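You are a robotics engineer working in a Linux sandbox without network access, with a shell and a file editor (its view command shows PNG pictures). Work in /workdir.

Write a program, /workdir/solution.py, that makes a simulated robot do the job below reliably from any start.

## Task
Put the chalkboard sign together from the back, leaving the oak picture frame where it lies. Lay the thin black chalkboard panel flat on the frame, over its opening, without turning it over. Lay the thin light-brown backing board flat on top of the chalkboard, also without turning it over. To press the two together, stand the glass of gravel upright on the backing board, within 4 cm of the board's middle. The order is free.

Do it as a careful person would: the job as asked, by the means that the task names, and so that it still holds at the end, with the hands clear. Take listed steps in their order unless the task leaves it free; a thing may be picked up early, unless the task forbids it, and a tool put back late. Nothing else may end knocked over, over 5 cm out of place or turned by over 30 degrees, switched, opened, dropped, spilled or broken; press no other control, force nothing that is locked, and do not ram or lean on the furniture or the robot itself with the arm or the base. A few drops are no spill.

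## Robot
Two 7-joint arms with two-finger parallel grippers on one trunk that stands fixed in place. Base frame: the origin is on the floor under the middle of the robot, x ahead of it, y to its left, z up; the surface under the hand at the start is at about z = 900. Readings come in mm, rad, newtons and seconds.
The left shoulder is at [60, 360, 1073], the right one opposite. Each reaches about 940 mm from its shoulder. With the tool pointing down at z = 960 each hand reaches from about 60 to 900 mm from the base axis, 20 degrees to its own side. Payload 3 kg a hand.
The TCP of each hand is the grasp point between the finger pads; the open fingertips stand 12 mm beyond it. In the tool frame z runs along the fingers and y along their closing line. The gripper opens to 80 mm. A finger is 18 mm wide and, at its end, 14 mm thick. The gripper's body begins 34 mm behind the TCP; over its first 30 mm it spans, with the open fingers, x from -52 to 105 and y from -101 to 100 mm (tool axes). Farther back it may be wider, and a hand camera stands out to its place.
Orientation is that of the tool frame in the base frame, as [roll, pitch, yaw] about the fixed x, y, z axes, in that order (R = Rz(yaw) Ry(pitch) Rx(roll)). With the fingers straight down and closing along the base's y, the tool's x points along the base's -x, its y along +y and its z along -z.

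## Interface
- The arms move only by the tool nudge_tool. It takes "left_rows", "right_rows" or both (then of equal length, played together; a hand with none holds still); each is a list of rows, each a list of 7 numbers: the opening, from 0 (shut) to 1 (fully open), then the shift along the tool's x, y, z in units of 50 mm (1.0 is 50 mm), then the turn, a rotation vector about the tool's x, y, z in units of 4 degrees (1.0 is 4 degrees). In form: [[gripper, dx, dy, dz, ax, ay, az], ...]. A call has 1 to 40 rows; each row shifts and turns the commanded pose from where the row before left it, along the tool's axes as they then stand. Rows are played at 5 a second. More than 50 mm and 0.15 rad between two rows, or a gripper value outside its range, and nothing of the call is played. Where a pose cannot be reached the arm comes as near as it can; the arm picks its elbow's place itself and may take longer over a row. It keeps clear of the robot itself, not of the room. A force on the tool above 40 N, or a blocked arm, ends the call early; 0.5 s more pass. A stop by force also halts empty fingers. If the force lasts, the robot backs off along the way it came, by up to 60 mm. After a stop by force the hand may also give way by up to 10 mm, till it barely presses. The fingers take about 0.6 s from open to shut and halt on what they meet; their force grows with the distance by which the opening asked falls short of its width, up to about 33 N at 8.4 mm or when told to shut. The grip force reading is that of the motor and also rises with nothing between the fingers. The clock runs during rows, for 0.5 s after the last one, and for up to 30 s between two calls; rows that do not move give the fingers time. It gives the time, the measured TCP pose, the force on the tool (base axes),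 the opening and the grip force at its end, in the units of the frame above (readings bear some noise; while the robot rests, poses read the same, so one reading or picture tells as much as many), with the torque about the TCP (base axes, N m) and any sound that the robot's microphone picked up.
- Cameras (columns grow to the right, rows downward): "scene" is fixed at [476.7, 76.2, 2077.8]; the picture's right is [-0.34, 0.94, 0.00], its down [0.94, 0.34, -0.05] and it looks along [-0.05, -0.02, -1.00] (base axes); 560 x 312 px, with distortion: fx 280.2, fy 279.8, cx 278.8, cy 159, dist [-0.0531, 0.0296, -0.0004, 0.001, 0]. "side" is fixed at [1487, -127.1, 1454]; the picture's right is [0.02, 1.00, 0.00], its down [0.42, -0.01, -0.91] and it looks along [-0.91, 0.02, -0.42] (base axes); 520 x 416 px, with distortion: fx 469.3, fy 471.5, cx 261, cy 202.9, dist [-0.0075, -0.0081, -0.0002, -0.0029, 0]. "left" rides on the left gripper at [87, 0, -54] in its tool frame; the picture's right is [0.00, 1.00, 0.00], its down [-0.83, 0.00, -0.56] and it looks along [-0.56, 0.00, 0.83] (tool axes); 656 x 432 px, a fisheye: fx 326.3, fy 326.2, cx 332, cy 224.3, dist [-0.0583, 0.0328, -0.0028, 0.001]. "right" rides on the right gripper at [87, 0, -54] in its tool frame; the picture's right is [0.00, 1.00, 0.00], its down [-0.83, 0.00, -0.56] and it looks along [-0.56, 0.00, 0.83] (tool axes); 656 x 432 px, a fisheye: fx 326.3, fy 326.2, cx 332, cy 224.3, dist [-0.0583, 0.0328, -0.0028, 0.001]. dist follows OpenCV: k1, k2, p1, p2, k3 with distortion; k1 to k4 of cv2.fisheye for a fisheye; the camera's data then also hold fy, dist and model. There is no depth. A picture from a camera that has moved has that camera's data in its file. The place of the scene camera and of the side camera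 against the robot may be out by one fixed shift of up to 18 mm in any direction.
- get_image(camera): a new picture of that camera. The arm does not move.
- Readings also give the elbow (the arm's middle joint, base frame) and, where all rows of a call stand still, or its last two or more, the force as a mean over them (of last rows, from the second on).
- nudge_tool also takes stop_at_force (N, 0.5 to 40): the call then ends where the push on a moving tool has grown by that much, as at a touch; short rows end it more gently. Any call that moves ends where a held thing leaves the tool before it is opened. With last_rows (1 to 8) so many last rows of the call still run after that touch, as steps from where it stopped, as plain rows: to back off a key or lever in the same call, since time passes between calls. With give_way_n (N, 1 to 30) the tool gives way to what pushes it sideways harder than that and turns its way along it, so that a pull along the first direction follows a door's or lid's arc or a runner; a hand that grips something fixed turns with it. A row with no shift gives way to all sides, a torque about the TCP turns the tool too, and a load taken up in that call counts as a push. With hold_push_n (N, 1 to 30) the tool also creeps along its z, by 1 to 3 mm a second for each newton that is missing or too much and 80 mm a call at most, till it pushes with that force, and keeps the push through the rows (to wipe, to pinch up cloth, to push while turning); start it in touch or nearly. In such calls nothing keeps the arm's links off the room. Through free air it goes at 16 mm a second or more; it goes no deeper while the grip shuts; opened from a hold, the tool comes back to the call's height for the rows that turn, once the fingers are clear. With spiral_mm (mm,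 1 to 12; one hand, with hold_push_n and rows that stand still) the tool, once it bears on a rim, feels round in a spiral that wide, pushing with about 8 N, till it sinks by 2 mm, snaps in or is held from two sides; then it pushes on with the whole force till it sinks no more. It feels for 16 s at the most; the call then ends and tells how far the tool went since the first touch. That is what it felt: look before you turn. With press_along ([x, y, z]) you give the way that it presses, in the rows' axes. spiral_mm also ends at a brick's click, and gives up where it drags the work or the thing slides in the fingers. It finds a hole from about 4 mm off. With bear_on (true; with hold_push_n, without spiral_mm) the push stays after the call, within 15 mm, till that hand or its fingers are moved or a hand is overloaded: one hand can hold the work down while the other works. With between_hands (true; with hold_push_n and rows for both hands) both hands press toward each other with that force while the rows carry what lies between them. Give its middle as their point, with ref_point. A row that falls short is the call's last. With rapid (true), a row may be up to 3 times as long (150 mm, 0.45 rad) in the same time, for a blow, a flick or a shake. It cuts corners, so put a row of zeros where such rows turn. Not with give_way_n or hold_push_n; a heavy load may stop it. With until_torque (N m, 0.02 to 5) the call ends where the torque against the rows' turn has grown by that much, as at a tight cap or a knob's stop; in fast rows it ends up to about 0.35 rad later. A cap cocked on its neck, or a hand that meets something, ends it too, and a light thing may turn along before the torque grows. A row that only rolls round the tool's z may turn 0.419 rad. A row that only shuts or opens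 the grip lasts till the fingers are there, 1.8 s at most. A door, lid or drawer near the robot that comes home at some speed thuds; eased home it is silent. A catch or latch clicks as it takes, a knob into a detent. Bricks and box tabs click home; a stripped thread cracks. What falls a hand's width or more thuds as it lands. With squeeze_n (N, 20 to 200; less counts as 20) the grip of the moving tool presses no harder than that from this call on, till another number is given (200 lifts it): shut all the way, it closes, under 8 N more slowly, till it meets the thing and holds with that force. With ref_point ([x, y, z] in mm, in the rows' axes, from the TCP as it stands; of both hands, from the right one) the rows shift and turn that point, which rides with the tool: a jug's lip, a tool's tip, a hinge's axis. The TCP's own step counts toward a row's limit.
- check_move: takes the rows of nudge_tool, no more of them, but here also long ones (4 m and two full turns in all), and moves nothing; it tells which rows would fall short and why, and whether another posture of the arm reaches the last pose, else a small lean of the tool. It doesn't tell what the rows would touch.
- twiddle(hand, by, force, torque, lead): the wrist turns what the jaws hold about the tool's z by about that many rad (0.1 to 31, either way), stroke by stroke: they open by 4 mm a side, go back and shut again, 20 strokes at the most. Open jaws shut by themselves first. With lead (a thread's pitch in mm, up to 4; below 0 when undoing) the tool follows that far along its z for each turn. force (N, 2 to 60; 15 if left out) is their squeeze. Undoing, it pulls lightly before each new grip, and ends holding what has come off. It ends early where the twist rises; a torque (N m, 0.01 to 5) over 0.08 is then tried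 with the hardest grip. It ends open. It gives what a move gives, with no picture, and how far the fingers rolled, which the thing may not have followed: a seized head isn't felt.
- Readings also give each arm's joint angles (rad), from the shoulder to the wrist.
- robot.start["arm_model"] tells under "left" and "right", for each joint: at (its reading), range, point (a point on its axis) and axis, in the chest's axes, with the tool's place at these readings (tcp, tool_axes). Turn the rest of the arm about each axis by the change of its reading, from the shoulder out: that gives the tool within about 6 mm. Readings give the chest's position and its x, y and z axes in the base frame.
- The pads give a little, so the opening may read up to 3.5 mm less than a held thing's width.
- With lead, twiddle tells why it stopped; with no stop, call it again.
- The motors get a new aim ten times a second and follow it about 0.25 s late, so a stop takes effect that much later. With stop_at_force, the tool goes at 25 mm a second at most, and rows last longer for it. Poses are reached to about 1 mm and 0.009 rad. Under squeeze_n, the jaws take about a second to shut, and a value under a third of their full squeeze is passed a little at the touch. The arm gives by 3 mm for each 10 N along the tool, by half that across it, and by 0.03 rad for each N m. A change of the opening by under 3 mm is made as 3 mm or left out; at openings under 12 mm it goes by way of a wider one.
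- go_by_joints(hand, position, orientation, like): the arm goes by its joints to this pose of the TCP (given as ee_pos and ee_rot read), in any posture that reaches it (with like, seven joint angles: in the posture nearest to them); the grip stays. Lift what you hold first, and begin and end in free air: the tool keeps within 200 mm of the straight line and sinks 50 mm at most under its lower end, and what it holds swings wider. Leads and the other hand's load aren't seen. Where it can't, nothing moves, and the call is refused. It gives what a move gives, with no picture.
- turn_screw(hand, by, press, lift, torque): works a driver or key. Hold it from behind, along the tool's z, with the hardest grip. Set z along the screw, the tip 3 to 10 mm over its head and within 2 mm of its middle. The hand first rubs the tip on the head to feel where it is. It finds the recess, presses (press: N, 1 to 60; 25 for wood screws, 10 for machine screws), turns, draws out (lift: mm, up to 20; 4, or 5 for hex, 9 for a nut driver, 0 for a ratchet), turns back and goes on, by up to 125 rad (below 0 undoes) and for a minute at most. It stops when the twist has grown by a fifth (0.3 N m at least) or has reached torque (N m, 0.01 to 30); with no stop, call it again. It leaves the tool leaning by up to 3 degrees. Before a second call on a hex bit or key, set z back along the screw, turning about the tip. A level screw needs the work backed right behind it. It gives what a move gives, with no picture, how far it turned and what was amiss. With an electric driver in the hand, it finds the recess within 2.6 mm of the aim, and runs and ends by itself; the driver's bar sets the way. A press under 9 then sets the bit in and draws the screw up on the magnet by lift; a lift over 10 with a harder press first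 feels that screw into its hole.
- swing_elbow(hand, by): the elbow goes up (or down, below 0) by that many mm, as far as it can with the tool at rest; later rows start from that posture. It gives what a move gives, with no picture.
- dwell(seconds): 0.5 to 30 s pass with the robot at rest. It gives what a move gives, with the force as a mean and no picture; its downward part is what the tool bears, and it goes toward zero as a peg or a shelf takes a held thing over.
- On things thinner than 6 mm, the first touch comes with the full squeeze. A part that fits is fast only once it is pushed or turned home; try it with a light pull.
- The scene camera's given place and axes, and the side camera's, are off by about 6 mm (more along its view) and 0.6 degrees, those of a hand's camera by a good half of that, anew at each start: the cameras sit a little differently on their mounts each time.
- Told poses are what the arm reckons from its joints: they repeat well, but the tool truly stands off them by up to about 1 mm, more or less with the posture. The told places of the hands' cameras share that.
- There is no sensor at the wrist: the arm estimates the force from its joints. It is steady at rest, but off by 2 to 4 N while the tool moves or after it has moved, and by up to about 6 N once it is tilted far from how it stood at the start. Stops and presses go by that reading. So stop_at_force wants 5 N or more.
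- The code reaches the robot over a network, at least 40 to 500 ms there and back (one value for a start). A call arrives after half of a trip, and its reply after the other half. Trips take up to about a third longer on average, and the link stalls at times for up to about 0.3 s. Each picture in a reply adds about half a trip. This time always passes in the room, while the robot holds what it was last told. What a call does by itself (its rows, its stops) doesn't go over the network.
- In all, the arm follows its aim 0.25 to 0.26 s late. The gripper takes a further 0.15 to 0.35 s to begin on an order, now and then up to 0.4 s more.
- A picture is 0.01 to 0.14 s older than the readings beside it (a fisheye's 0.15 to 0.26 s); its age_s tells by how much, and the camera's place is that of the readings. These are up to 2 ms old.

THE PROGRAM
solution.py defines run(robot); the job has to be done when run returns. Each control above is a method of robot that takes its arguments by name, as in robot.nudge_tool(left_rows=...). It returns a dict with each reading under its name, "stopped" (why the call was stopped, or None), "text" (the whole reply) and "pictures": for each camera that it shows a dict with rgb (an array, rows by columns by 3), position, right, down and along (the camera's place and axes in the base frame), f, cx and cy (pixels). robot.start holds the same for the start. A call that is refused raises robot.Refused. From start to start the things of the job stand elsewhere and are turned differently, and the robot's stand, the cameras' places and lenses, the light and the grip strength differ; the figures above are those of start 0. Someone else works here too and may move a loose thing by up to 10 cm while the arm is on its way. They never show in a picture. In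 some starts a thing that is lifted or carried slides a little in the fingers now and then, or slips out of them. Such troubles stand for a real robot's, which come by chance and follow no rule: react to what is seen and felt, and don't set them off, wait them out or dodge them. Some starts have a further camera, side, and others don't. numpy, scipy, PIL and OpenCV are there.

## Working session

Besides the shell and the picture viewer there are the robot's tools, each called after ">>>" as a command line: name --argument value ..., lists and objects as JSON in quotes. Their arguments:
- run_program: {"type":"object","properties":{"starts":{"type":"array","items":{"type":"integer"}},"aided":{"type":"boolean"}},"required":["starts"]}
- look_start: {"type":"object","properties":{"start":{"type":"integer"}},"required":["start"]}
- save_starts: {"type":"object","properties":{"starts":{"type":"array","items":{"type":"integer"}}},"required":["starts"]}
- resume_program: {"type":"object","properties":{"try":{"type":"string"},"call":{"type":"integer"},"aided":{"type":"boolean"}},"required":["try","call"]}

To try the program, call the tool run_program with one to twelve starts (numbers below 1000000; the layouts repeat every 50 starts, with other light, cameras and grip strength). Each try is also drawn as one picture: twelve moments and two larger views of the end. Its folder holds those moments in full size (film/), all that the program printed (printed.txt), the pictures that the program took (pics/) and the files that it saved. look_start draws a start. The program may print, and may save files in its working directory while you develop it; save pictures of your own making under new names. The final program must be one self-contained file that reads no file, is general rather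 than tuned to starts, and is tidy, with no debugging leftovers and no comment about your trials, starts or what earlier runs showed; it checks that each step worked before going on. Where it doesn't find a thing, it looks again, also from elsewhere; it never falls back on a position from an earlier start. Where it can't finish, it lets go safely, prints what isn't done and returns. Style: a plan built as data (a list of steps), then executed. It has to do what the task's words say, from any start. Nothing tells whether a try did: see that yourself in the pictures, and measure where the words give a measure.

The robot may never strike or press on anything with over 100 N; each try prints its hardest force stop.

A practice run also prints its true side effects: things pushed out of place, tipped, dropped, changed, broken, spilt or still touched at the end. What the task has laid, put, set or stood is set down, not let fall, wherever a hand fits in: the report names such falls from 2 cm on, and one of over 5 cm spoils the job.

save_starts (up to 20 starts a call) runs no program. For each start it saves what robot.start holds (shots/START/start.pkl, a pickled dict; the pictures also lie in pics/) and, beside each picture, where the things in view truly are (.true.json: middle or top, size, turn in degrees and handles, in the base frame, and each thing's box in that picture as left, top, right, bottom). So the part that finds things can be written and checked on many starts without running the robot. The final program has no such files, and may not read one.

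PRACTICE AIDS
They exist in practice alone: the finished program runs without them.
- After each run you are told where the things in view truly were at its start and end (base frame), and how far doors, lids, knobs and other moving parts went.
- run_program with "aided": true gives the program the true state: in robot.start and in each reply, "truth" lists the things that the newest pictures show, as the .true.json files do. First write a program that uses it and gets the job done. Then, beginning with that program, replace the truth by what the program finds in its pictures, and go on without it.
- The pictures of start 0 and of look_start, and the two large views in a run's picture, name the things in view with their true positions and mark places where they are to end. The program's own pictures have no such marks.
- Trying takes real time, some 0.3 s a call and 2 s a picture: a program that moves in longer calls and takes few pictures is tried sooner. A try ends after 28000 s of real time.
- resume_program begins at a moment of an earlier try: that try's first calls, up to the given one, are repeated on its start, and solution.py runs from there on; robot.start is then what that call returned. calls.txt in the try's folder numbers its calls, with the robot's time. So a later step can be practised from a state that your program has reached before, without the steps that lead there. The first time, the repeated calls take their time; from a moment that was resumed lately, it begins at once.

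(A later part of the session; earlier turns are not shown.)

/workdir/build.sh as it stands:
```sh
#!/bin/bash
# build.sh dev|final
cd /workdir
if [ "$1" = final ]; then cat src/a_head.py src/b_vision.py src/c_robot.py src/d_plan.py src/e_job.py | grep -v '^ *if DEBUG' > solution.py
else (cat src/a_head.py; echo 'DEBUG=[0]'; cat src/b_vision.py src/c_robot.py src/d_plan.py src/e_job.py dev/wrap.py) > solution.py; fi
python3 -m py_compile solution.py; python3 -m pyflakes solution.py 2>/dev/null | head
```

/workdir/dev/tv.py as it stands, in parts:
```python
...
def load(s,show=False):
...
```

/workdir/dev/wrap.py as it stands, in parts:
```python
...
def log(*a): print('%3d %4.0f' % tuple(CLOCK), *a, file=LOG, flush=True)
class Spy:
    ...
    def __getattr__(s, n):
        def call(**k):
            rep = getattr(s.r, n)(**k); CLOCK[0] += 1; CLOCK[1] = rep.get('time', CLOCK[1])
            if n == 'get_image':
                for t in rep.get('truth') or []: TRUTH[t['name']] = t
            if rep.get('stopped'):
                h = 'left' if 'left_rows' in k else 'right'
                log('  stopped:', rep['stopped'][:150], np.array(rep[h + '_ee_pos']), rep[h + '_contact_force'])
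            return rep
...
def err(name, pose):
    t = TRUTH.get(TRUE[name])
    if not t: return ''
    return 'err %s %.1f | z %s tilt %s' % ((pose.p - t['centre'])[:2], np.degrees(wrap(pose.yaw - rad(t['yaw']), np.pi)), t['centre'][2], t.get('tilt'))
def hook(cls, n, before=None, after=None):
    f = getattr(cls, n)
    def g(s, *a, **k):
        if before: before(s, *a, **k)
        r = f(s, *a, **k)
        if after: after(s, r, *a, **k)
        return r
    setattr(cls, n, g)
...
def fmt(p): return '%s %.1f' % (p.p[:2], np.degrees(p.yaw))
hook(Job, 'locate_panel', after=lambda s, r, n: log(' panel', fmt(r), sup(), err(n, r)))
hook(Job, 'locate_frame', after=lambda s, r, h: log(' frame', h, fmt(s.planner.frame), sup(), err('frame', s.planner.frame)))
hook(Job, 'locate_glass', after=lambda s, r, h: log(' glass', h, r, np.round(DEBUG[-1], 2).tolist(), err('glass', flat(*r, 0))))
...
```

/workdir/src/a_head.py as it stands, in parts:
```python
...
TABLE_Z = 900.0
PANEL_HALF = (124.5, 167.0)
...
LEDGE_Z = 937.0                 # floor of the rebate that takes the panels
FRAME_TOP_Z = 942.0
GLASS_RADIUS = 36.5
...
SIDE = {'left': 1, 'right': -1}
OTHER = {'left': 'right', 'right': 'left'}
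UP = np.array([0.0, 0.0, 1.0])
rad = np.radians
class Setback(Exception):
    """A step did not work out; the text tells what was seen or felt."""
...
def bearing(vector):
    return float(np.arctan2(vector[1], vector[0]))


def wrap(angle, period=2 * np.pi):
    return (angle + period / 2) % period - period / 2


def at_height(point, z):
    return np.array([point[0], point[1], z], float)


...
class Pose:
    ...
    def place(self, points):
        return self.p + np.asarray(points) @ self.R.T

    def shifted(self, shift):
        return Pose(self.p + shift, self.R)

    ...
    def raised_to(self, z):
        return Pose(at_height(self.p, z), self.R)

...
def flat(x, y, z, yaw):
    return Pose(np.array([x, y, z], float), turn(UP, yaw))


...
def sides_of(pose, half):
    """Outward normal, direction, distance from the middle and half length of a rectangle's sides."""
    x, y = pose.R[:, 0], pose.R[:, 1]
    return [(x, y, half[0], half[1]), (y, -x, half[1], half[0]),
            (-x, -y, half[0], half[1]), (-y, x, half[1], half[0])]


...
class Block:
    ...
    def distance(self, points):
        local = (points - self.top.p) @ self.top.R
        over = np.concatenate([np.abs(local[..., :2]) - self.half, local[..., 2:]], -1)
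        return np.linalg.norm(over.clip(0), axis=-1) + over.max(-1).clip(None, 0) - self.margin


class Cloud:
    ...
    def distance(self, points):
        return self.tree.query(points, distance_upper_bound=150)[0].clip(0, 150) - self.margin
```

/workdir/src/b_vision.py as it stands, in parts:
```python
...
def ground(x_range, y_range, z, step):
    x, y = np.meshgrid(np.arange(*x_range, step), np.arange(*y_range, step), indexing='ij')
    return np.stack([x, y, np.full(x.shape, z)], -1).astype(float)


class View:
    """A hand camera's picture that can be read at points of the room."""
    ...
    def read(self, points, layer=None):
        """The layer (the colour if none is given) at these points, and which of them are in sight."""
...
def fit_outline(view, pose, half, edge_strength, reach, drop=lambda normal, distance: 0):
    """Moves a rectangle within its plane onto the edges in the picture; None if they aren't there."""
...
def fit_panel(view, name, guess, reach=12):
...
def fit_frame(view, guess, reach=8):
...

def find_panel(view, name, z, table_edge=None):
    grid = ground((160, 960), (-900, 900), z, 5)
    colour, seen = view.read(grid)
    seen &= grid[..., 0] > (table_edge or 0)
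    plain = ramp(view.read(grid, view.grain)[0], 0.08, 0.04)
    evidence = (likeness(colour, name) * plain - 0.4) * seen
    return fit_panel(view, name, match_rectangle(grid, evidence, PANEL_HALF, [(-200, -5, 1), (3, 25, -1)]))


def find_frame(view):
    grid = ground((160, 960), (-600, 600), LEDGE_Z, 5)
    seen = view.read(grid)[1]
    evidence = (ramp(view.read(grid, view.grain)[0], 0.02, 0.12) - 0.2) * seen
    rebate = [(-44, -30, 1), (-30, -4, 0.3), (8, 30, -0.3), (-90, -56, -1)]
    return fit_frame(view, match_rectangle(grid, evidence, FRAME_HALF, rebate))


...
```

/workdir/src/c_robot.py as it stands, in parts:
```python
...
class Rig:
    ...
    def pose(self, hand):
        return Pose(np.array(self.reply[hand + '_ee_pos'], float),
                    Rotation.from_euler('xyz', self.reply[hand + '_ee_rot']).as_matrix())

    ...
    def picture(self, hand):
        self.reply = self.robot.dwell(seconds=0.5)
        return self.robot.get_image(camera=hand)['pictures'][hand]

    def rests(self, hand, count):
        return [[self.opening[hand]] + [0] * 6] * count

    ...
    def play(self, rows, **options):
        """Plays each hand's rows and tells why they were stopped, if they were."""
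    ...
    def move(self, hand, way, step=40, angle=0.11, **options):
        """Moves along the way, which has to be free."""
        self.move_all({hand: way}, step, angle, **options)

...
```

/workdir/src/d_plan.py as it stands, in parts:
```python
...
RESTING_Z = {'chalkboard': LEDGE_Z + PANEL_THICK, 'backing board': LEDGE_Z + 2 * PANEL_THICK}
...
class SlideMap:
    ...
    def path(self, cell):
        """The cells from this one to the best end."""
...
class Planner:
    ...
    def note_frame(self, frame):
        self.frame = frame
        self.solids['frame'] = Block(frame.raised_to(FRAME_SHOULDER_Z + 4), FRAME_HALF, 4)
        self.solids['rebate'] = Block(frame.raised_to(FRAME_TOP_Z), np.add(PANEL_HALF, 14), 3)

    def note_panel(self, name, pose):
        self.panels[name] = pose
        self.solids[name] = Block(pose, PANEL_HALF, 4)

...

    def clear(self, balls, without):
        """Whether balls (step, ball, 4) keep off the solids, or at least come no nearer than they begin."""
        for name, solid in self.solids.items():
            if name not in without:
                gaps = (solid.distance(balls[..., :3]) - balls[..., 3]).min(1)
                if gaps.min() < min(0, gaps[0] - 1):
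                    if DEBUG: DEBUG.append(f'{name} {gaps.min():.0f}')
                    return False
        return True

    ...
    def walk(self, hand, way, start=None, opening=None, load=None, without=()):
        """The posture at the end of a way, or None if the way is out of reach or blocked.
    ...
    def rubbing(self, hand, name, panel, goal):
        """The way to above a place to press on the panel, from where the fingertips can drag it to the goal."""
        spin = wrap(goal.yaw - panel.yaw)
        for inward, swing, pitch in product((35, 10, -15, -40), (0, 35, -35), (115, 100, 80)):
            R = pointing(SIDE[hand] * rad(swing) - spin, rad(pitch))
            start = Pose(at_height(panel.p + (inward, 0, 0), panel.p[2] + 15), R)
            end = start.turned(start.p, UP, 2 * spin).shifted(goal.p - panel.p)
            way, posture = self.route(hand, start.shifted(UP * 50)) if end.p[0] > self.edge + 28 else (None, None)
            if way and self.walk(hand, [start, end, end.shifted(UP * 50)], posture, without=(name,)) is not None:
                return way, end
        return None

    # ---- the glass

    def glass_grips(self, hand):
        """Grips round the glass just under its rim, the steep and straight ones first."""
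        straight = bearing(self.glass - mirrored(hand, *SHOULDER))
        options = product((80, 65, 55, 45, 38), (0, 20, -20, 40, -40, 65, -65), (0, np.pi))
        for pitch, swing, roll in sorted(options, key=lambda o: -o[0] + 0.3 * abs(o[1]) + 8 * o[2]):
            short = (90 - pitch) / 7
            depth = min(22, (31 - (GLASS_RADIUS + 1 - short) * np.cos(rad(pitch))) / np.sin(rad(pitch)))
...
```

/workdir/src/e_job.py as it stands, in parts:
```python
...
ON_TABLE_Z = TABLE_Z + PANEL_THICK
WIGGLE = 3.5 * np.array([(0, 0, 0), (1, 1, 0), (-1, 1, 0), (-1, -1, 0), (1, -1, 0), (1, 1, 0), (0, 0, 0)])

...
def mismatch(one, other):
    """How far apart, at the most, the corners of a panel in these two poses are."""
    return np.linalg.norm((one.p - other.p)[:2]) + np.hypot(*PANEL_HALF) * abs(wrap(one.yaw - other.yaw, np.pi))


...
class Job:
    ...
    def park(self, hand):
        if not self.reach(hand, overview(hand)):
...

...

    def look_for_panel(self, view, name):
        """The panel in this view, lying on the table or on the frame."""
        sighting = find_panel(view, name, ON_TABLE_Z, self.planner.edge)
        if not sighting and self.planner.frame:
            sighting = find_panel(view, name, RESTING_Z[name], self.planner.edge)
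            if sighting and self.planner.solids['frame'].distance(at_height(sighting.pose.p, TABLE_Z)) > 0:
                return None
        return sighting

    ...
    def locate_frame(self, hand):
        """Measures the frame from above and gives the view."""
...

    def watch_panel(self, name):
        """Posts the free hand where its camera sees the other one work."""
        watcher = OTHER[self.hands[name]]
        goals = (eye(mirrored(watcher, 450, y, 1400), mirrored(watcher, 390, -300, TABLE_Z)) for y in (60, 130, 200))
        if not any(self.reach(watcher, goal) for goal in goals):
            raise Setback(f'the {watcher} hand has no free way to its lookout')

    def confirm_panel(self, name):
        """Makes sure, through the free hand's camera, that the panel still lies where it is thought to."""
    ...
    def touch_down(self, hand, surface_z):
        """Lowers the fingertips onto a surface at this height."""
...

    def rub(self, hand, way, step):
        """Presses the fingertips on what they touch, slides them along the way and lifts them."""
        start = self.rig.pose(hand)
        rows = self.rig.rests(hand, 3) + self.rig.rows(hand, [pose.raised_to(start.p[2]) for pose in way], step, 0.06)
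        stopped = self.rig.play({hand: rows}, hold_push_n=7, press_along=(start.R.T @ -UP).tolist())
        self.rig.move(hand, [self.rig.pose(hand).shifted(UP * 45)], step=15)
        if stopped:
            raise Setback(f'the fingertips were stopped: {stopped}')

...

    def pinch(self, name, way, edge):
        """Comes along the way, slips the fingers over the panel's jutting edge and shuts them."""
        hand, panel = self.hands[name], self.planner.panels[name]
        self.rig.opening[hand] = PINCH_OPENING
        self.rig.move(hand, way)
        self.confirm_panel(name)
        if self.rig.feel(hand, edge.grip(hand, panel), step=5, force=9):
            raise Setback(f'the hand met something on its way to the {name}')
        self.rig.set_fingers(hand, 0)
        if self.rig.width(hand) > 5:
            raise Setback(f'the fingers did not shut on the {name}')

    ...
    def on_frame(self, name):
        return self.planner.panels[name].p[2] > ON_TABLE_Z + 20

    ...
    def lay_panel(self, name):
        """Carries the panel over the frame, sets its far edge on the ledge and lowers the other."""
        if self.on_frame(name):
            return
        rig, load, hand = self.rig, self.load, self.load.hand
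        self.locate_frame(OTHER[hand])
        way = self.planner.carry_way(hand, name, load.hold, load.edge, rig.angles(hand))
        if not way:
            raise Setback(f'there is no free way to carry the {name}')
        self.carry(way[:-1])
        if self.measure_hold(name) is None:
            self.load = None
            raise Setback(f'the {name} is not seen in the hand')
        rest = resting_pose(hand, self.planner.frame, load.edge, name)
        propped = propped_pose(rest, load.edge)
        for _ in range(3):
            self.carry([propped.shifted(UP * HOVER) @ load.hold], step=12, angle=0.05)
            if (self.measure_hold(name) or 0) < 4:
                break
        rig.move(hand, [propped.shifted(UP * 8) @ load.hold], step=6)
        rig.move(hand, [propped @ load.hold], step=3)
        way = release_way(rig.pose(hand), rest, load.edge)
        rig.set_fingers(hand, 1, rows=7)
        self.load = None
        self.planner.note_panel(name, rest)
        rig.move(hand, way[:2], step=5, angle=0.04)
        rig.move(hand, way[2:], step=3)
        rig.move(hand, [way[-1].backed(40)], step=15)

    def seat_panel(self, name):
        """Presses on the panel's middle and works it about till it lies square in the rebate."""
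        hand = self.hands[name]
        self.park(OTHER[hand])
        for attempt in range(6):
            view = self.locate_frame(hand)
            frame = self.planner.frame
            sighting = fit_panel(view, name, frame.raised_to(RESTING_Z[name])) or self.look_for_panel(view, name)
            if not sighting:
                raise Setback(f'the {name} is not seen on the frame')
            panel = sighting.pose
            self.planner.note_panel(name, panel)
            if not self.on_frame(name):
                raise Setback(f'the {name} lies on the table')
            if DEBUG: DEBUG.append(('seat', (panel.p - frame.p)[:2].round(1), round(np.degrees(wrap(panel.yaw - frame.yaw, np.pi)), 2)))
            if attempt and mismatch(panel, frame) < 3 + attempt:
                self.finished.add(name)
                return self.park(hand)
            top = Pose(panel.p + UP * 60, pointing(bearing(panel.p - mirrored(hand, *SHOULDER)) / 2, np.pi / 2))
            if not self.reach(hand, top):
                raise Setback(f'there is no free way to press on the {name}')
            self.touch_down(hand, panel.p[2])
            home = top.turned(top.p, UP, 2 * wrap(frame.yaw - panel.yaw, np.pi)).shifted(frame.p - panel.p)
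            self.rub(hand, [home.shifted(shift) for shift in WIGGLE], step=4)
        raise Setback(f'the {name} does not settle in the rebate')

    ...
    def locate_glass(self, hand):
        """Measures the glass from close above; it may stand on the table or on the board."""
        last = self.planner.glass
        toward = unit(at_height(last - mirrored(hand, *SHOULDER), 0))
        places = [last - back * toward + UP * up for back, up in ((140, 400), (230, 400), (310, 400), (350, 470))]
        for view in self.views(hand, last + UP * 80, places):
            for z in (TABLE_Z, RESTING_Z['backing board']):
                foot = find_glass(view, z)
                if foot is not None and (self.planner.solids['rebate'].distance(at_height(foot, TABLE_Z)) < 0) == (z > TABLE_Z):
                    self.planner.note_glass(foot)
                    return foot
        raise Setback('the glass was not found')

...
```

View /workdir/runs/011_start3/film.png

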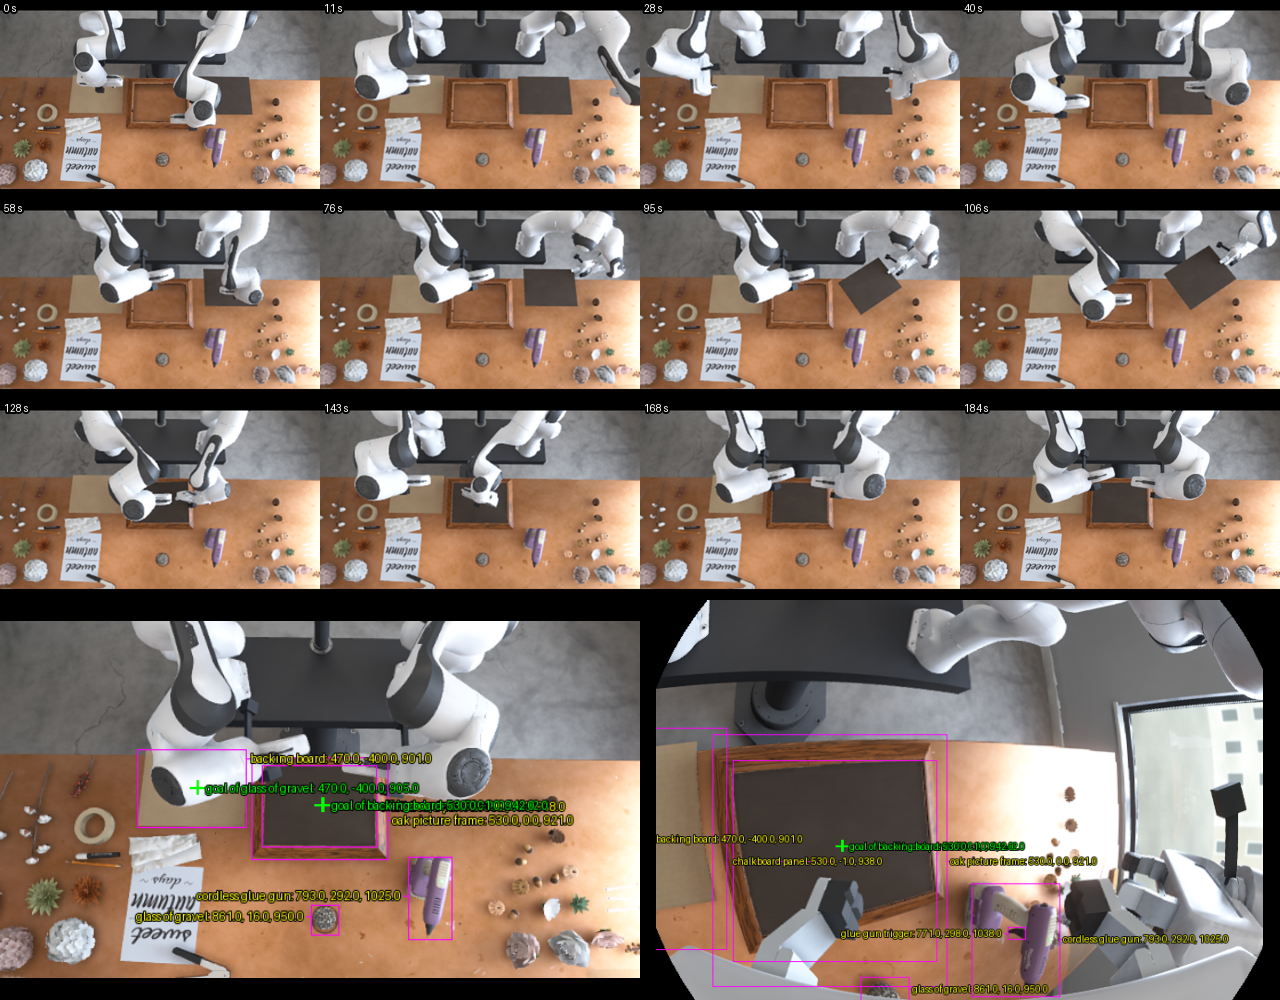

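```bash
cd /workdir; cat > dev/lv.py <<'E'
import pickle,sys,time,glob
DEBUG=[0]; exec(open('src/a_head.py').read()+open('src/b_vision.py').read())
np.set_printoptions(precision=1,suppress=True,linewidth=200)
def views(run):
    D=pickle.load(open(glob.glob(f'runs/{run}*/views.pkl')[0] if '/' not in run else run+'/views.pkl','rb'))
    return {d[0]:(d[1],View(d[2],Pose(*d[3]),d[4]),d[5]) for d in D if d[0]!='solids'}
def tpose(T,n,z): t=T[n]; return flat(*t['centre'][:2],z,rad(t['yaw']))
def rect(v,pose,half=(200,240),step=.6):
    g=pose.place(ground((-half[0],half[0]),(-half[1],half[1]),0,step)); a,ok=v.read(g,v.picture['rgb']); return a[...,::-1].copy()
def sup(): return ''.join(str(min(9,int(x*10))) for x in DEBUG[-1][0])+' %4.1f'%DEBUG[-1][1][3]
E
python3 - <<'E'
import sys; sys.path.insert(0,'dev'); from lv import *
V=views('011'); print([(k,v[0]) for k,v in V.items()])
ims=[]
for k in (55,73):
    h,v,T=V[k]; f=tpose(T,'oak picture frame',940); print(v.camera.p)
    im=rect(v,f); im=np.clip(im*1.5,0,255).astype('u1')
    for hx,hy in (PANEL_HALF,):
        for sx in(-1,1):
            for sy in(-1,1): cv2.drawMarker(im,(int((240+sy*hy)/.6),int((200+sx*hx)/.6)),(0,255,0),0,8)
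    ims.append(im)
cv2.imwrite('v/a.png',np.hstack(ims))
E
```

```text
[(8, 'left'), (11, 'left'), (14, 'right'), (17, 'right'), (20, 'left'), (22, 'right'), (25, 'left'), (30, 'right'), (35, 'left'), (38, 'right'), (46, 'right'), (52, 'right'), (55, 'right'), (60, 'right'), (63, 'right'), (73, 'left'), (82, 'left'), (85, 'left'), (87, 'left'), (89, 'left'), (91, 'left')]
[ 523.5  -60.6 1333.4]
[ 517.1   59.7 1324.6]
```

View /workdir/v/a.png

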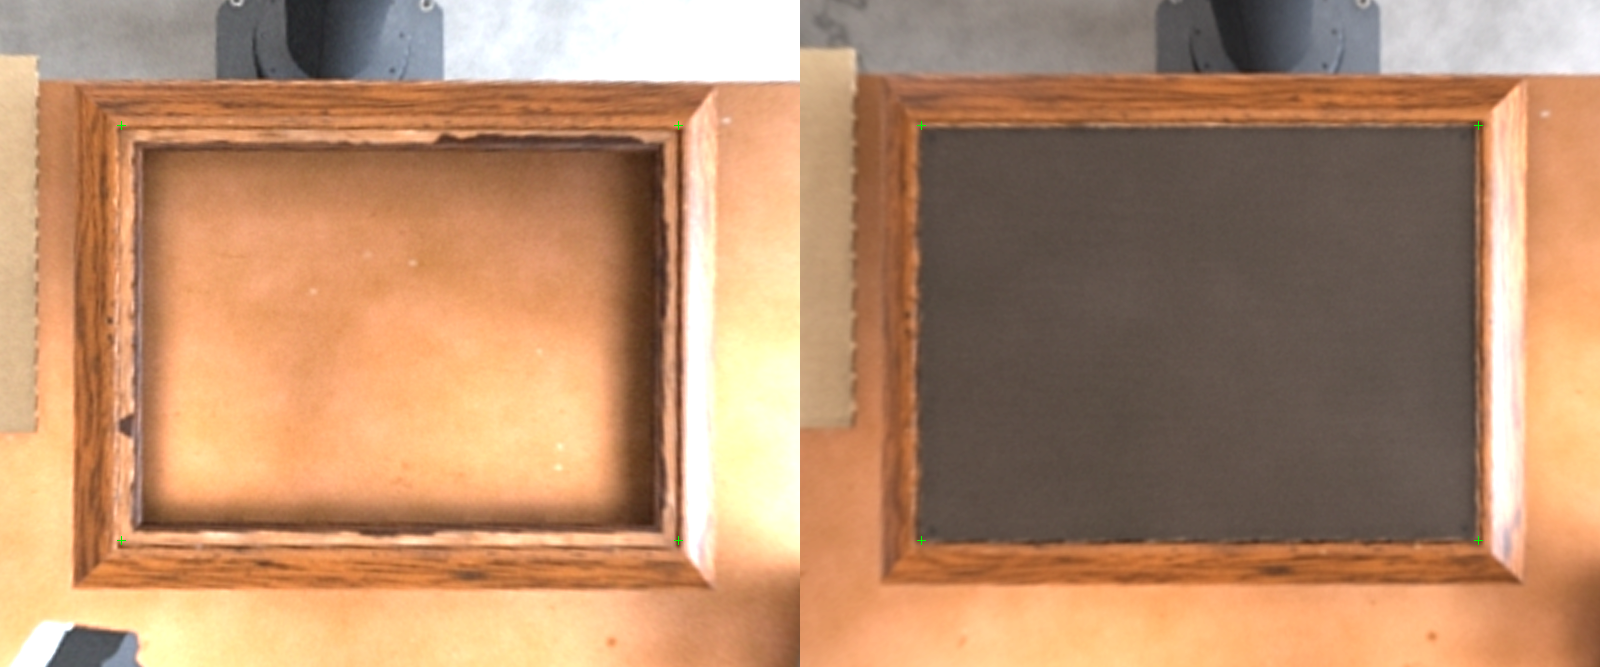

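```bash
cd /workdir; python3 - <<'E'
s=open('src/b_vision.py').read()
s=s.replace('''def find_panel(view''','''def fit_opening(view, guess, reach=12):
    """The empty frame, measured finely by the rim of its opening: light ledge outside, dark wall inside."""
    def edge_strength(colour):
        return gaussian_filter1d(colour[..., 0], 2, axis=1, order=1).clip(0) / 0.09

    return fit_outline(view, guess.raised_to(LEDGE_Z), np.subtract(PANEL_HALF, LEDGE_WIDTH), edge_strength, reach)


def find_panel(view''',1)
open('src/b_vision.py','w').write(s)
s=open('src/a_head.py').read()
s=s.replace("FRAME_TOP_Z","LEDGE_WIDTH = 8.0\nFRAME_TOP_Z",1)
open('src/a_head.py','w').write(s)
E
cat > dev/to.py <<'E'
import sys; sys.path.insert(0,'dev'); from tv import *
import matplotlib; matplotlib.use('Agg'); import matplotlib.pyplot as plt
fig,ax=plt.subplots(1,4,figsize=(16,4))
for s in S:
    V,T=load(s); t=T['oak picture frame']; f=flat(*t['centre'][:2],937,rad(t['yaw'])); out=''
    for n in ('Lf','Rf','Lg','Rg','L1'):
        c=find_frame(V[n]); r=c and fit_opening(V[n],c.pose); out+=' | '+n+' '+err(r,t)+' '+sup()
    print('%2d'%s,out)
    for n in('Lf','Rf'):
      for nm,d,dist,L in sides_of(f,PANEL_HALF):
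        o=np.arange(-25,15,.5); p=f.p+np.linspace(-L+15,L-15,100)[:,None,None]*d+(dist+o)[:,None]*nm
        c,ok=V[n].read(p); k=int(np.round(bearing(nm)/np.pi*2))%4; ax[k].plot(o,np.median(c[...,0],0))
for a in ax:a.grid()
plt.tight_layout();plt.savefig('v/a.png',dpi=80)
E
python3 dev/to.py
```

```text
Traceback (most recent call last):
  File "/workdir/dev/to.py", line 2, in <module>
    import matplotlib; matplotlib.use('Agg'); import matplotlib.pyplot as plt
    ^^^^^^^^^^^^^^^^^
ModuleNotFoundError: No module named 'matplotlib'
```

View /workdir/v/a.png

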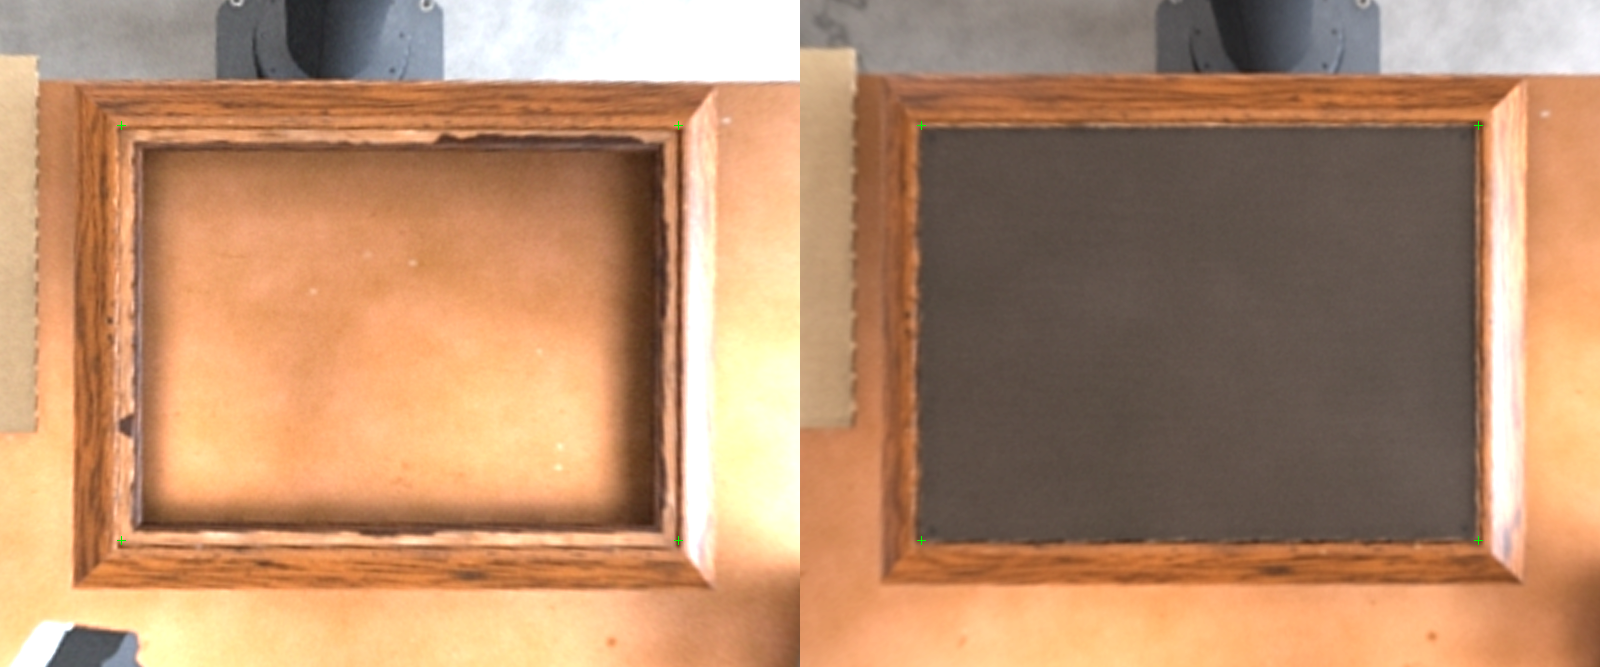

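```bash
cd /workdir; cat > dev/to.py <<'E'
import sys; sys.path.insert(0,'dev'); from tv import *
im=np.full((300,1600,3),255,'u1')
for k in range(4):
    for o in range(-25,16,5): cv2.line(im,(k*400+(o+25)*10,0),(k*400+(o+25)*10,300),(0,0,255) if o==0 else (200,200,200))
for s in S:
    V,T=load(s); t=T['oak picture frame']; f=flat(*t['centre'][:2],937,rad(t['yaw'])); out=''
    for n in ('Lf','Rf','Lg','Rg','L1'):
        c=find_frame(V[n]); r=c and fit_opening(V[n],c.pose); out+=' | '+n+' '+err(r,t)+' '+sup()
    print('%2d'%s,out)
    for n in('Lf','Rf'):
      for nm,d,dist,L in sides_of(f,PANEL_HALF):
        o=np.arange(-25,14,.5); p=f.p+np.linspace(-L+15,L-15,100)[:,None,None]*d+(dist+o)[:,None]*nm
        c,ok=V[n].read(p); k=int(np.round(bearing(nm)/np.pi*2))%4
        cv2.polylines(im,[np.c_[k*400+(o+25)*10,300-(np.median(c[...,0],0)-3)*110].astype('i4')],False,(200,0,0) if n=='Lf' else (0,130,0))
cv2.imwrite('v/a.png',im)
E
python3 dev/to.py
```

```text
 0  | Lf -0.0 -0.1 -0.4 8659  0.6 | Rf -2.5  0.3  0.6 8659  1.1 | Lg -0.1  3.0 -0.4 8968  0.6 | Rg -2.3 -1.4  0.5 7756  0.6 | L1 -2.2 10.9 -0.3 8059  0.6
 6  | Lf  1.1 -0.8 -1.1 8658  0.5 | Rf  0.1  1.3  0.4 8850  0.9 | Lg  2.0  0.3 -0.7 8863  0.7 | Rg  0.0 -1.7  0.6 7955  1.0 | L1 -8.1  4.9 -1.2 8967  0.2
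 8  | Lf -1.4  0.6  0.5 8659  0.7 | Rf  0.3  0.6  1.1 8758  1.3 | Lg -2.0  1.1  0.6 8768  0.9 | Rg  0.0 -1.2  1.0 8858  1.2 | L1 -2.7  2.9  0.6 9857  1.1
16  | Lf  1.1  0.5 -0.4 5769  1.0 | Rf -0.1 -0.1  0.4 8659  0.7 | Lg -2.5  2.0 -0.5 6759  0.8 | Rg  0.2 -1.0  0.7 7769  1.0 | L1 -3.0  1.1 -0.5 3639  1.0
20  | Lf -0.6 -0.4 -0.4 5986  1.4 | Rf  0.1 -0.1 -0.4 5986  0.9 | Lg -0.8 -0.2 -0.6 5997  1.7 | Rg -0.9 -2.1 -0.2 4888  1.4 | L1 -2.9 -2.8  0.4 7017  0.5
23  | Lf -0.8  2.7  0.8 4678  0.6 | Rf  0.7  0.3  0.5 8659  0.5 | Lg -1.0  8.0 -0.3 7619  0.4 | Rg -0.7 -2.8  0.8 3788  0.3 | L1 -8.6 11.2 -0.3 9709  0.8
26  | Lf  0.7  0.4 -0.5 8769  0.7 | Rf  4.0 -1.2 -0.5 5659  1.5 | Lg  0.7  8.3 -0.6 8609  1.2 | Rg  1.6  9.7 -0.6 0797  0.9 | L1 -4.4  6.9 -0.7 9049 -1.7
29  | Lf -0.4 -2.5 -0.7 5985  0.8 | Rf -1.5  1.2  0.2 5985  1.0 | Lg -0.6  5.9 -0.7 5388  0.9 | Rg -2.5 -3.1 -0.1 4988  0.4 | L1 -6.9  6.8 -0.7 1389  0.0
```

View /workdir/v/a.png

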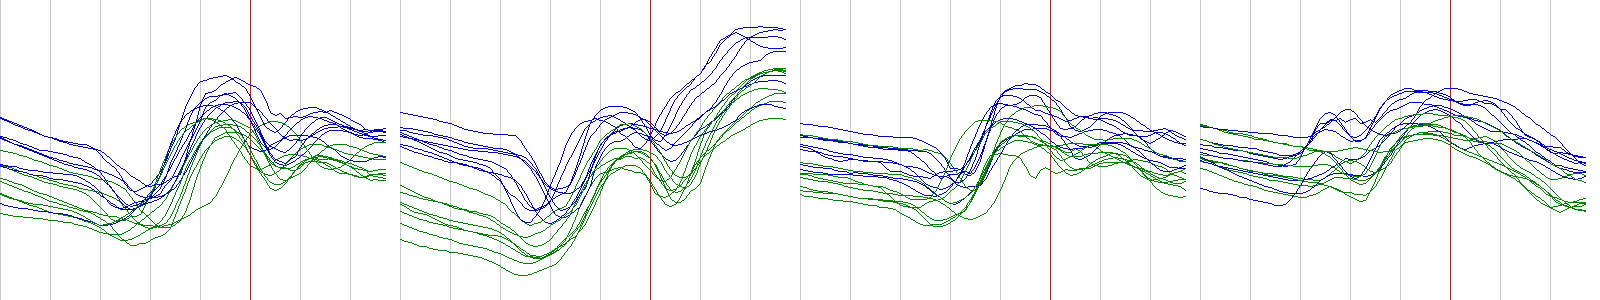

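```bash
cd /workdir; sed -i 's/LEDGE_WIDTH = 8.0/LEDGE_WIDTH = 7.0/' src/a_head.py; python3 - <<'E'
import sys; sys.path.insert(0,'dev'); from tv import *
import lv
for s in S:
    V,T=load(s); t=T['oak picture frame']; out=''
    for n in ('Lf','Rf'):
        c=find_frame(V[n]); r=c and fit_opening(V[n],c.pose); out+=' | '+n+' '+err(c,t)+' /'+err(r,t)+' '+sup()
    print('%2d'%s,out)
h,v,T=lv.views('011')[55]; t=T['oak picture frame']; c=find_frame(v); r=fit_opening(v,c.pose); print(err(c,t),err(r,t),sup())
im=lv.rect(v,lv.tpose(T,'oak picture frame',937),(150,190),.4)
for p in r.edge: cv2.circle(im,(int((p[1]+190)/.4),int((p[0]-530+150)/.4)),2,(0,255,0))
cv2.imwrite('v/a.png',im)
E
```

```text
 0  | Lf -1.2  1.6 -0.7 /-0.0 -0.0 -0.4 8659 -0.4 | Rf -3.6  1.2  0.5 /-2.5  0.3  0.6 8658  0.2
 6  | Lf  1.4  0.7 -1.0 / 1.1 -0.7 -1.1 8758 -0.4 | Rf -0.4 -0.4  0.6 /-0.1 -0.4  0.7 8658  0.4
 8  | Lf -1.0  0.8  0.4 /-1.4  0.6  0.5 8659 -0.3 | Rf  0.8  0.5  1.0 / 0.3  0.7  1.1 8758  0.3
16  | Lf  1.6  0.1 -0.9 / 1.3 -0.2 -0.8 8659  0.1 | Rf  0.1 -0.1  0.4 /-0.1 -0.0  0.4 8759 -0.2
20  | Lf -0.4  0.0 -0.4 /-0.6 -0.5 -0.4 5986  0.5 | Rf  0.6  0.3 -0.3 / 0.0 -0.2 -0.3 5986 -0.0
23  | Lf  0.6 -0.2 -0.3 /-0.6  0.4 -0.2 8659 -0.1 | Rf  1.3  0.0  0.5 / 0.7  0.3  0.5 8669 -0.5
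26  | Lf  1.0  1.2 -0.9 / 0.7  0.4 -0.5 8769 -0.2 | Rf  4.3 -1.0 -0.8 / 4.0 -1.7 -0.7 8659  0.7
29  | Lf  0.4  8.3 -0.6 /-0.3 -2.5 -0.7 5985 -0.2 | Rf -1.7  1.9  0.2 /-1.4  1.1  0.2 5985  0.1
 2.0 -0.7 -0.1  2.0 -0.6 -0.0 8858  0.3
```

```bash
cd /workdir; python3 - <<'E'
s=open('src/e_job.py').read()
a=s.index("    def look_for_panel"); b=s.index("    def watch_panel")
s=s[:a]+'''    def search_panel(self, name, views):
        """Finds the panel, lying on the table or on the frame, in the first view that shows it."""
        for view in views:
            sightings = [find_panel(view, name, z, self.planner.edge) for z in (ON_TABLE_Z, RESTING_Z[name])]
            sightings = [sighting for sighting, raised in zip(sightings, (False, True))
                         if sighting and self.planner.over_frame(sighting.pose.p) == raised]
            if sightings:
                self.planner.note_panel(name, max(sightings, key=lambda sighting: len(sighting.edge)).pose)
                return self.planner.panels[name]
        raise Setback(f'the {name} was not found')

    def locate_panel(self, name):
        hand, last = self.hands[name], self.planner.panels[name].p
        x, side = max(last[0], 420), SIDE[hand]
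        places = [(x, last[1] - side * 50, 1380), (x + 40, last[1] + side * 50, 1400), (480, side * 150, 1400)]
        return self.search_panel(name, self.views(hand, last, places))

    def frame_views(self, hand):
        x, y, _ = self.planner.frame.p
        shifts = ((0, 50, 1380), (0, 50, 1330), (-40, 100, 1340), (40, 140, 1370), (0, 210, 1400))
        return self.views(hand, self.planner.frame.p, [(min(x, 540) + dx, y + SIDE[hand] * dy, z) for dx, dy, z in shifts])

    def locate_rebate(self, hand):
        """Measures the frame from above: by its opening, or by the chalkboard once that lies in it."""
        last = self.planner.frame
        for view in self.frame_views(hand):
            rough = find_frame(view) or fit_frame(view, last)
            if not rough:
                continue
            if 'chalkboard' not in self.finished:
                fine = fit_opening(view, rough.pose)
            else:
                fine = fit_panel(view, 'chalkboard', rough.pose.raised_to(RESTING_Z['chalkboard']), reach=14)
                if not fine:
                    self.finished.remove('chalkboard')
                    raise Setback('the chalkboard is not seen in the frame')
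            if fine:
                self.planner.note_frame(fine.pose)
                return self.locate_rebate(hand) if np.linalg.norm((fine.pose.p - last.p)[:2]) > 40 else None
        raise Setback('the frame was not found')

'''+s[b:]
s=s.replace("self.locate_frame(OTHER[hand])","self.locate_rebate(OTHER[hand])")
a=s.index("    def seat_panel"); b=s.index("    # ---- the glass")
s=s[:a]+'''    def seat_panel(self, name):
        """The hand that measured the rebate presses on the panel and nudges it till it lies square in there."""
        hand, frame = OTHER[self.hands[name]], self.planner.frame
        self.park(self.hands[name])
        for attempt, allowed in enumerate((0, 2, 2.5, 3, 4, 6)):
            panel = self.search_panel(name, self.frame_views(hand))
            if not self.on_frame(name):
                raise Setback(f'the {name} lies on the table')
            if DEBUG: DEBUG.append(('seat', (panel.p - frame.p)[:2].round(1), float(round(np.degrees(wrap(panel.yaw - frame.yaw, np.pi)), 2))))
            if mismatch(panel, frame) < allowed:
                self.finished.add(name)
                return self.park(hand)
            goal = flat(*frame.p[:2], panel.p[2], panel.yaw + wrap(frame.yaw - panel.yaw, np.pi))
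            wiggle = WIGGLE * min(1.5 + 0.5 * attempt, 3)
            self.rub(hand, name, goal, lambda end: [end.shifted(shift) for shift in wiggle], step=3)
        raise Setback(f'the {name} does not settle in the rebate')

'''+s[b:]
s=s.replace("WIGGLE = 3.5 * np.array([(0, 0, 0), (1, 1, 0), (-1, 1, 0), (-1, -1, 0), (1, -1, 0), (1, 1, 0), (0, 0, 0)])","WIGGLE = np.array([(0, 0, 0), (1, 1, 0), (-1, 1, 0), (-1, -1, 0), (1, -1, 0), (0, 0, 0)])")
a=s.index("    def rub(self"); b=s.index("    def pinch(self")
s=s[:a]+'''    def set_fingertips_on(self, hand, name, goal):
        """Touches the panel where the hand can drag it to the goal from, and gives the hand's pose at the goal."""
        panel = self.planner.panels[name]
        plan = self.planner.rubbing(hand, name, panel, goal)
        if not plan:
            raise Setback(f'there is no free way to press on the {name}')
        self.rig.opening[hand] = 1
        self.rig.move(hand, plan[0])
        self.touch_down(hand, panel.p[2])
        return plan[1]

    def rub(self, hand, way, step):
        """Presses the fingertips on what they touch, slides them along the way and lifts them."""
        start = self.rig.pose(hand)
        rows = self.rig.rests(hand, 3) + self.rig.rows(hand, [pose.raised_to(start.p[2]) for pose in way], step, 0.06)
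        stopped = self.rig.play({hand: rows}, hold_push_n=6, press_along=(start.R.T @ -UP).tolist())
        self.rig.move(hand, [self.rig.pose(hand).shifted(UP * 45)], step=15)
        if stopped:
            raise Setback(f'the fingertips were stopped: {stopped}')

    def drag(self, name, goal):
        end = self.set_fingertips_on(self.hands[name], name, goal)
        self.confirm_panel(name)
        self.rub(self.hands[name], [end], step=8)
        self.planner.note_panel(name, goal)
        self.locate_panel(name)

'''+s[b:]
s=s.replace('''            wiggle = WIGGLE * min(1.5 + 0.5 * attempt, 3)
            self.rub(hand, name, goal, lambda end: [end.shifted(shift) for shift in wiggle], step=3)
''','''            end = self.set_fingertips_on(hand, name, goal)
            self.rub(hand, [end.shifted(shift * min(1.5 + 0.5 * attempt, 3)) for shift in WIGGLE], step=3)
''')
s=s.replace("(self.planner.solids['rebate'].distance(at_height(foot, TABLE_Z)) < 0) == (z > TABLE_Z)","self.planner.over_frame(foot) == (z > TABLE_Z)")
s=s.replace("        return self.planner.panels[name].p[2] > ON_TABLE_Z + 20","        return self.planner.over_frame(self.planner.panels[name].p)")
open('src/e_job.py','w').write(s)
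s=open('src/d_plan.py').read()
s=s.replace('''    def clear(self, balls''','''    def over_frame(self, point):
        return self.solids['rebate'].distance(at_height(point, TABLE_Z)) < 0

    def clear(self, balls''')
s=s.replace('''        for inward, swing, pitch in product((35, 10, -15, -40), (0, 35, -35), (115, 100, 80)):
''','''        places = (0,) if self.over_frame(panel.p) else (35, 10, -15, -40)
        for inward, swing, pitch in product(places, (0, 35, -35), (115, 100, 75)):
''')
s=s.replace("if way and self.walk(hand, [start, end, end.shifted(UP * 50)], posture, without=(name,)) is not None:","if way and self.walk(hand, [start, end, end.shifted(UP * 50)], posture) is not None:")
open('src/d_plan.py','w').write(s)
s=open('dev/wrap.py').read()
s=s.replace("hook(Job, 'locate_panel', after=lambda s, r, n: log(' panel', fmt(r), sup(), err(n, r)))","hook(Job, 'search_panel', after=lambda s, r, n, v: log(' panel', fmt(r), err(n, r)))").replace("'locate_frame'","'locate_rebate'")
s=s.replace("if rep.get('stopped'):","if rep.get('stopped') and 'as much as was asked' not in rep['stopped']:")
open('dev/wrap.py','w').write(s)
E
./build.sh dev
```

```text
(no output)
```

>>> run_program --starts '[3]' --aided true

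```text
start 3: the program ran to its end; ended at 353 s after 173 calls; force stops 0; side effects: none; picture: runs/012_start3/film.png
truly, at the start (base frame, mm): chalkboard panel middle [470.0, 410.0, 901.0], turned 0.0 degrees; oak picture frame middle [530.0, 0.0, 921.0], turned 0.0 degrees; backing board middle [470.0, -400.0, 901.0], turned 180.0 degrees; glass of gravel middle [861.0, 16.0, 950.0], turned -26.0 degrees; cordless glue gun middle [793.0, 292.0, 1025.0], turned -14.0 degrees; glue gun trigger middle [771.0, 298.0, 1038.0], slid to -0.0 (shut 0.0, open 14.0); battery pack middle [746.0, 304.0, 923.0], turned -14.0 degrees; cotton rag middle [667.0, -472.0, 907.0], its own corners [[623.0, -385.0, 907.0], [632.0, -588.0, 909.0], [744.0, -560.0, 901.0], [693.0, -358.0, 901.0]], 44% lying open
truly, at the end (base frame, mm): chalkboard panel middle [530.0, -1.0, 938.0], turned 0.0 degrees; oak picture frame middle [530.0, 0.0, 921.0], turned 0.0 degrees; backing board middle [530.0, -1.0, 940.0], turned 180.0 degrees; glass of gravel middle [530.0, -2.0, 991.0], turned -26.0 degrees; cordless glue gun middle [793.0, 292.0, 1025.0], turned -14.0 degrees; glue gun trigger middle [771.0, 298.0, 1038.0], slid to -0.0 (shut 0.0, open 14.0)
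truly, parts that move: glue gun trigger slides from 0 (shut) to 14 (open) mm: -0 at the start, -0 to -0 on the way, -0 at the end; glue gun switch slides from 0 (shut) to 11 (open) mm: 11 at the start, 11 to 11 on the way, 11 at the end; staple gun lever turns from 0 (shut) to 25 (open) degrees: -0 at the start, -0 to -0 on the way, -0 at the end
The sign is put together and the glass stands on it.
```

```bash
cd /workdir; cut -c1-200 runs/012_start3/log.txt | head -90
```

```text
  0    0 find the things on the table
 11   18  mount left [ 2.2 -4.3  5.3] [ 0.1  0.1 -0. ]
 17   29  mount right [-1.4  3.6 -4.2] [-0.2  0.2  0. ]
 22   37  edge 362.0 glass [862.  14. 900.] err [ 1. -2.] 26.0 | z 950.0 tilt 0 frame err [-0.5  1.6] 0.1 | z 921.0 tilt 0
 22   37 slide the chalkboard to the table's edge
 25   41  panel [468.8 409.1] -0.0 err [-1.2 -0.9] -0.0 | z 901.0 tilt 0
 26   44  drag to [412. 448.] -0.0
 28   52  touch 15.4 
 30   54  confirm 2.7 5099 err [-1.2 -0.9] -0.0 | z 901.0 tilt 0
 35   63  panel [413.3 446.4] 0.1 err [-1.7 -0.6] 0.1 | z 901.0 tilt 0
 35   63  turn to [400. 448.] 33.1 by 109.5 15
 38   72  confirm 3.3 9299 err [-1.7 -0.6] 0.1 | z 901.0 tilt 0
 40   77  pinched 109.5 15 2.4
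 43   84 pick up the chalkboard
 46   91  confirm 4.7 9699 err [-3. -2.] 0.1 | z 901.0 tilt 0
 48   96  pinched 0 0 2.4
 52  102 lay the chalkboard on the frame
 55  106  frame right [531.5  -0.3] -0.1 8658 err [ 1.5 -0.3] -0.1 | z 921.0 tilt 0
 60  115  hold 6.1 7999 err [2.2 0.6] -0.0 | z 1057.0 tilt 1 || expected err [-2.9 -0.4] -0.3 |
 63  119  hold 0.5 9999 err [ 1.7 -0.1] -0.0 | z 1003.0 tilt 15 || expected err [ 1.4 -0.3] 0.0 | 
 69  134 seat the chalkboard in the rebate
 72  139  panel [530.7  -2.5] -0.1 err [ 0.7 -1.5] -0.1 | z 938.0 tilt 0
 74  146  touch 15.3 ('seat', array([-0.7, -2.3]), -0.03)
 79  155  panel [530.5  -2.3] -0.1 err [ 0.5 -1.3] -0.1 | z 938.0 tilt 0
 81  162  touch 15.3 ('seat', array([-1. , -2.1]), -0.0)
 86  170  panel [531.8  -0.9] -0.0 err [1.8 0.1] -0.0 | z 938.0 tilt 0
 87  174  seated ('seat', array([ 0.3, -0.6]), 0.06) err [1.5 0.7] -0.1 | z 938.0 tilt 0
 87  174 slide the backing board to the table's edge
 90  176  panel [ 470.6 -401.8] -0.1 err [ 0.6 -1.8] -0.1 | z 901.0 tilt 0
 91  180  drag to [ 412. -448.] -0.1
 93  187  touch 14.7 
 95  188  confirm 3.0 4792 err [ 0.6 -1.8] -0.1 | z 901.0 tilt 0
100  198  panel [ 414.6 -445.8] 0.2 err [ 0.6 -1.8] 0.2 | z 901.0 tilt 0
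100  198  turn to [ 400. -448.] -32.8 by -109.5 -15
103  206  confirm 2.5 9995 err [ 0.6 -1.8] 0.2 | z 901.0 tilt 0
105  211  pinched -109.5 -15 1.7
108  218 pick up the backing board
111  223  confirm 5.8 9998 err [ 0. -5.] -0.8 | z 901.0 tilt 0
113  229  pinched 0 0 1.7
117  234 lay the backing board on the frame
120  239  frame left [528.7  -1.8] 0.1 9999 err [-1.3 -1.8] 0.1 | z 921.0 tilt 0
125  248  hold 6.8 7999 err [-0.9 -1.8] -0.5 | z 1062.0 tilt 0 || expected err [ 3.2 -3.9] -1.1 |
128  252  hold 1.0 9999 err [-1.2 -1.4] -0.3 | z 1007.0 tilt 15 || expected err [-1.1 -1.6] -0.5 |
134  267 seat the backing board in the rebate
137  272  panel [528.4 -81. ] -0.6 err [-1.6 -3. ] 0.4 | z 942.0 tilt 1
139  279  touch 17.2 ('seat', array([ -0.3, -79.2]), -0.7)
144  293  panel [530.1  -8.8] -0.0 err [-0.9 -1.8] -0.0 | z 942.0 tilt 0
146  300  touch 17.0 ('seat', array([ 1.4, -7. ]), -0.13)
151  309  panel [528.4  -2.1] -0.0 err [-0.6 -1.1] -0.0 | z 940.0 tilt 0
152  312  seated ('seat', array([-0.3, -0.3]), -0.13) err [-0.3 -0.8] 0.1 | z 940.0 tilt 0
152  312 pick up the glass
155  316  glass left [859.5  15.5 900. ] [0.6800000071525574, 0.18000000715255737] err [-1.5 -0.5] 26.0 | z 950.0 tilt 0
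161  330 stand the glass on the backing board
169  346 check the sign
172  350  glass left [528.5  -2.  941. ] [0.6000000238418579, 0.12999999523162842] err [-1.5  0. ] 26.0 | z 991.0 tilt 0
173  353 cpu 14
```

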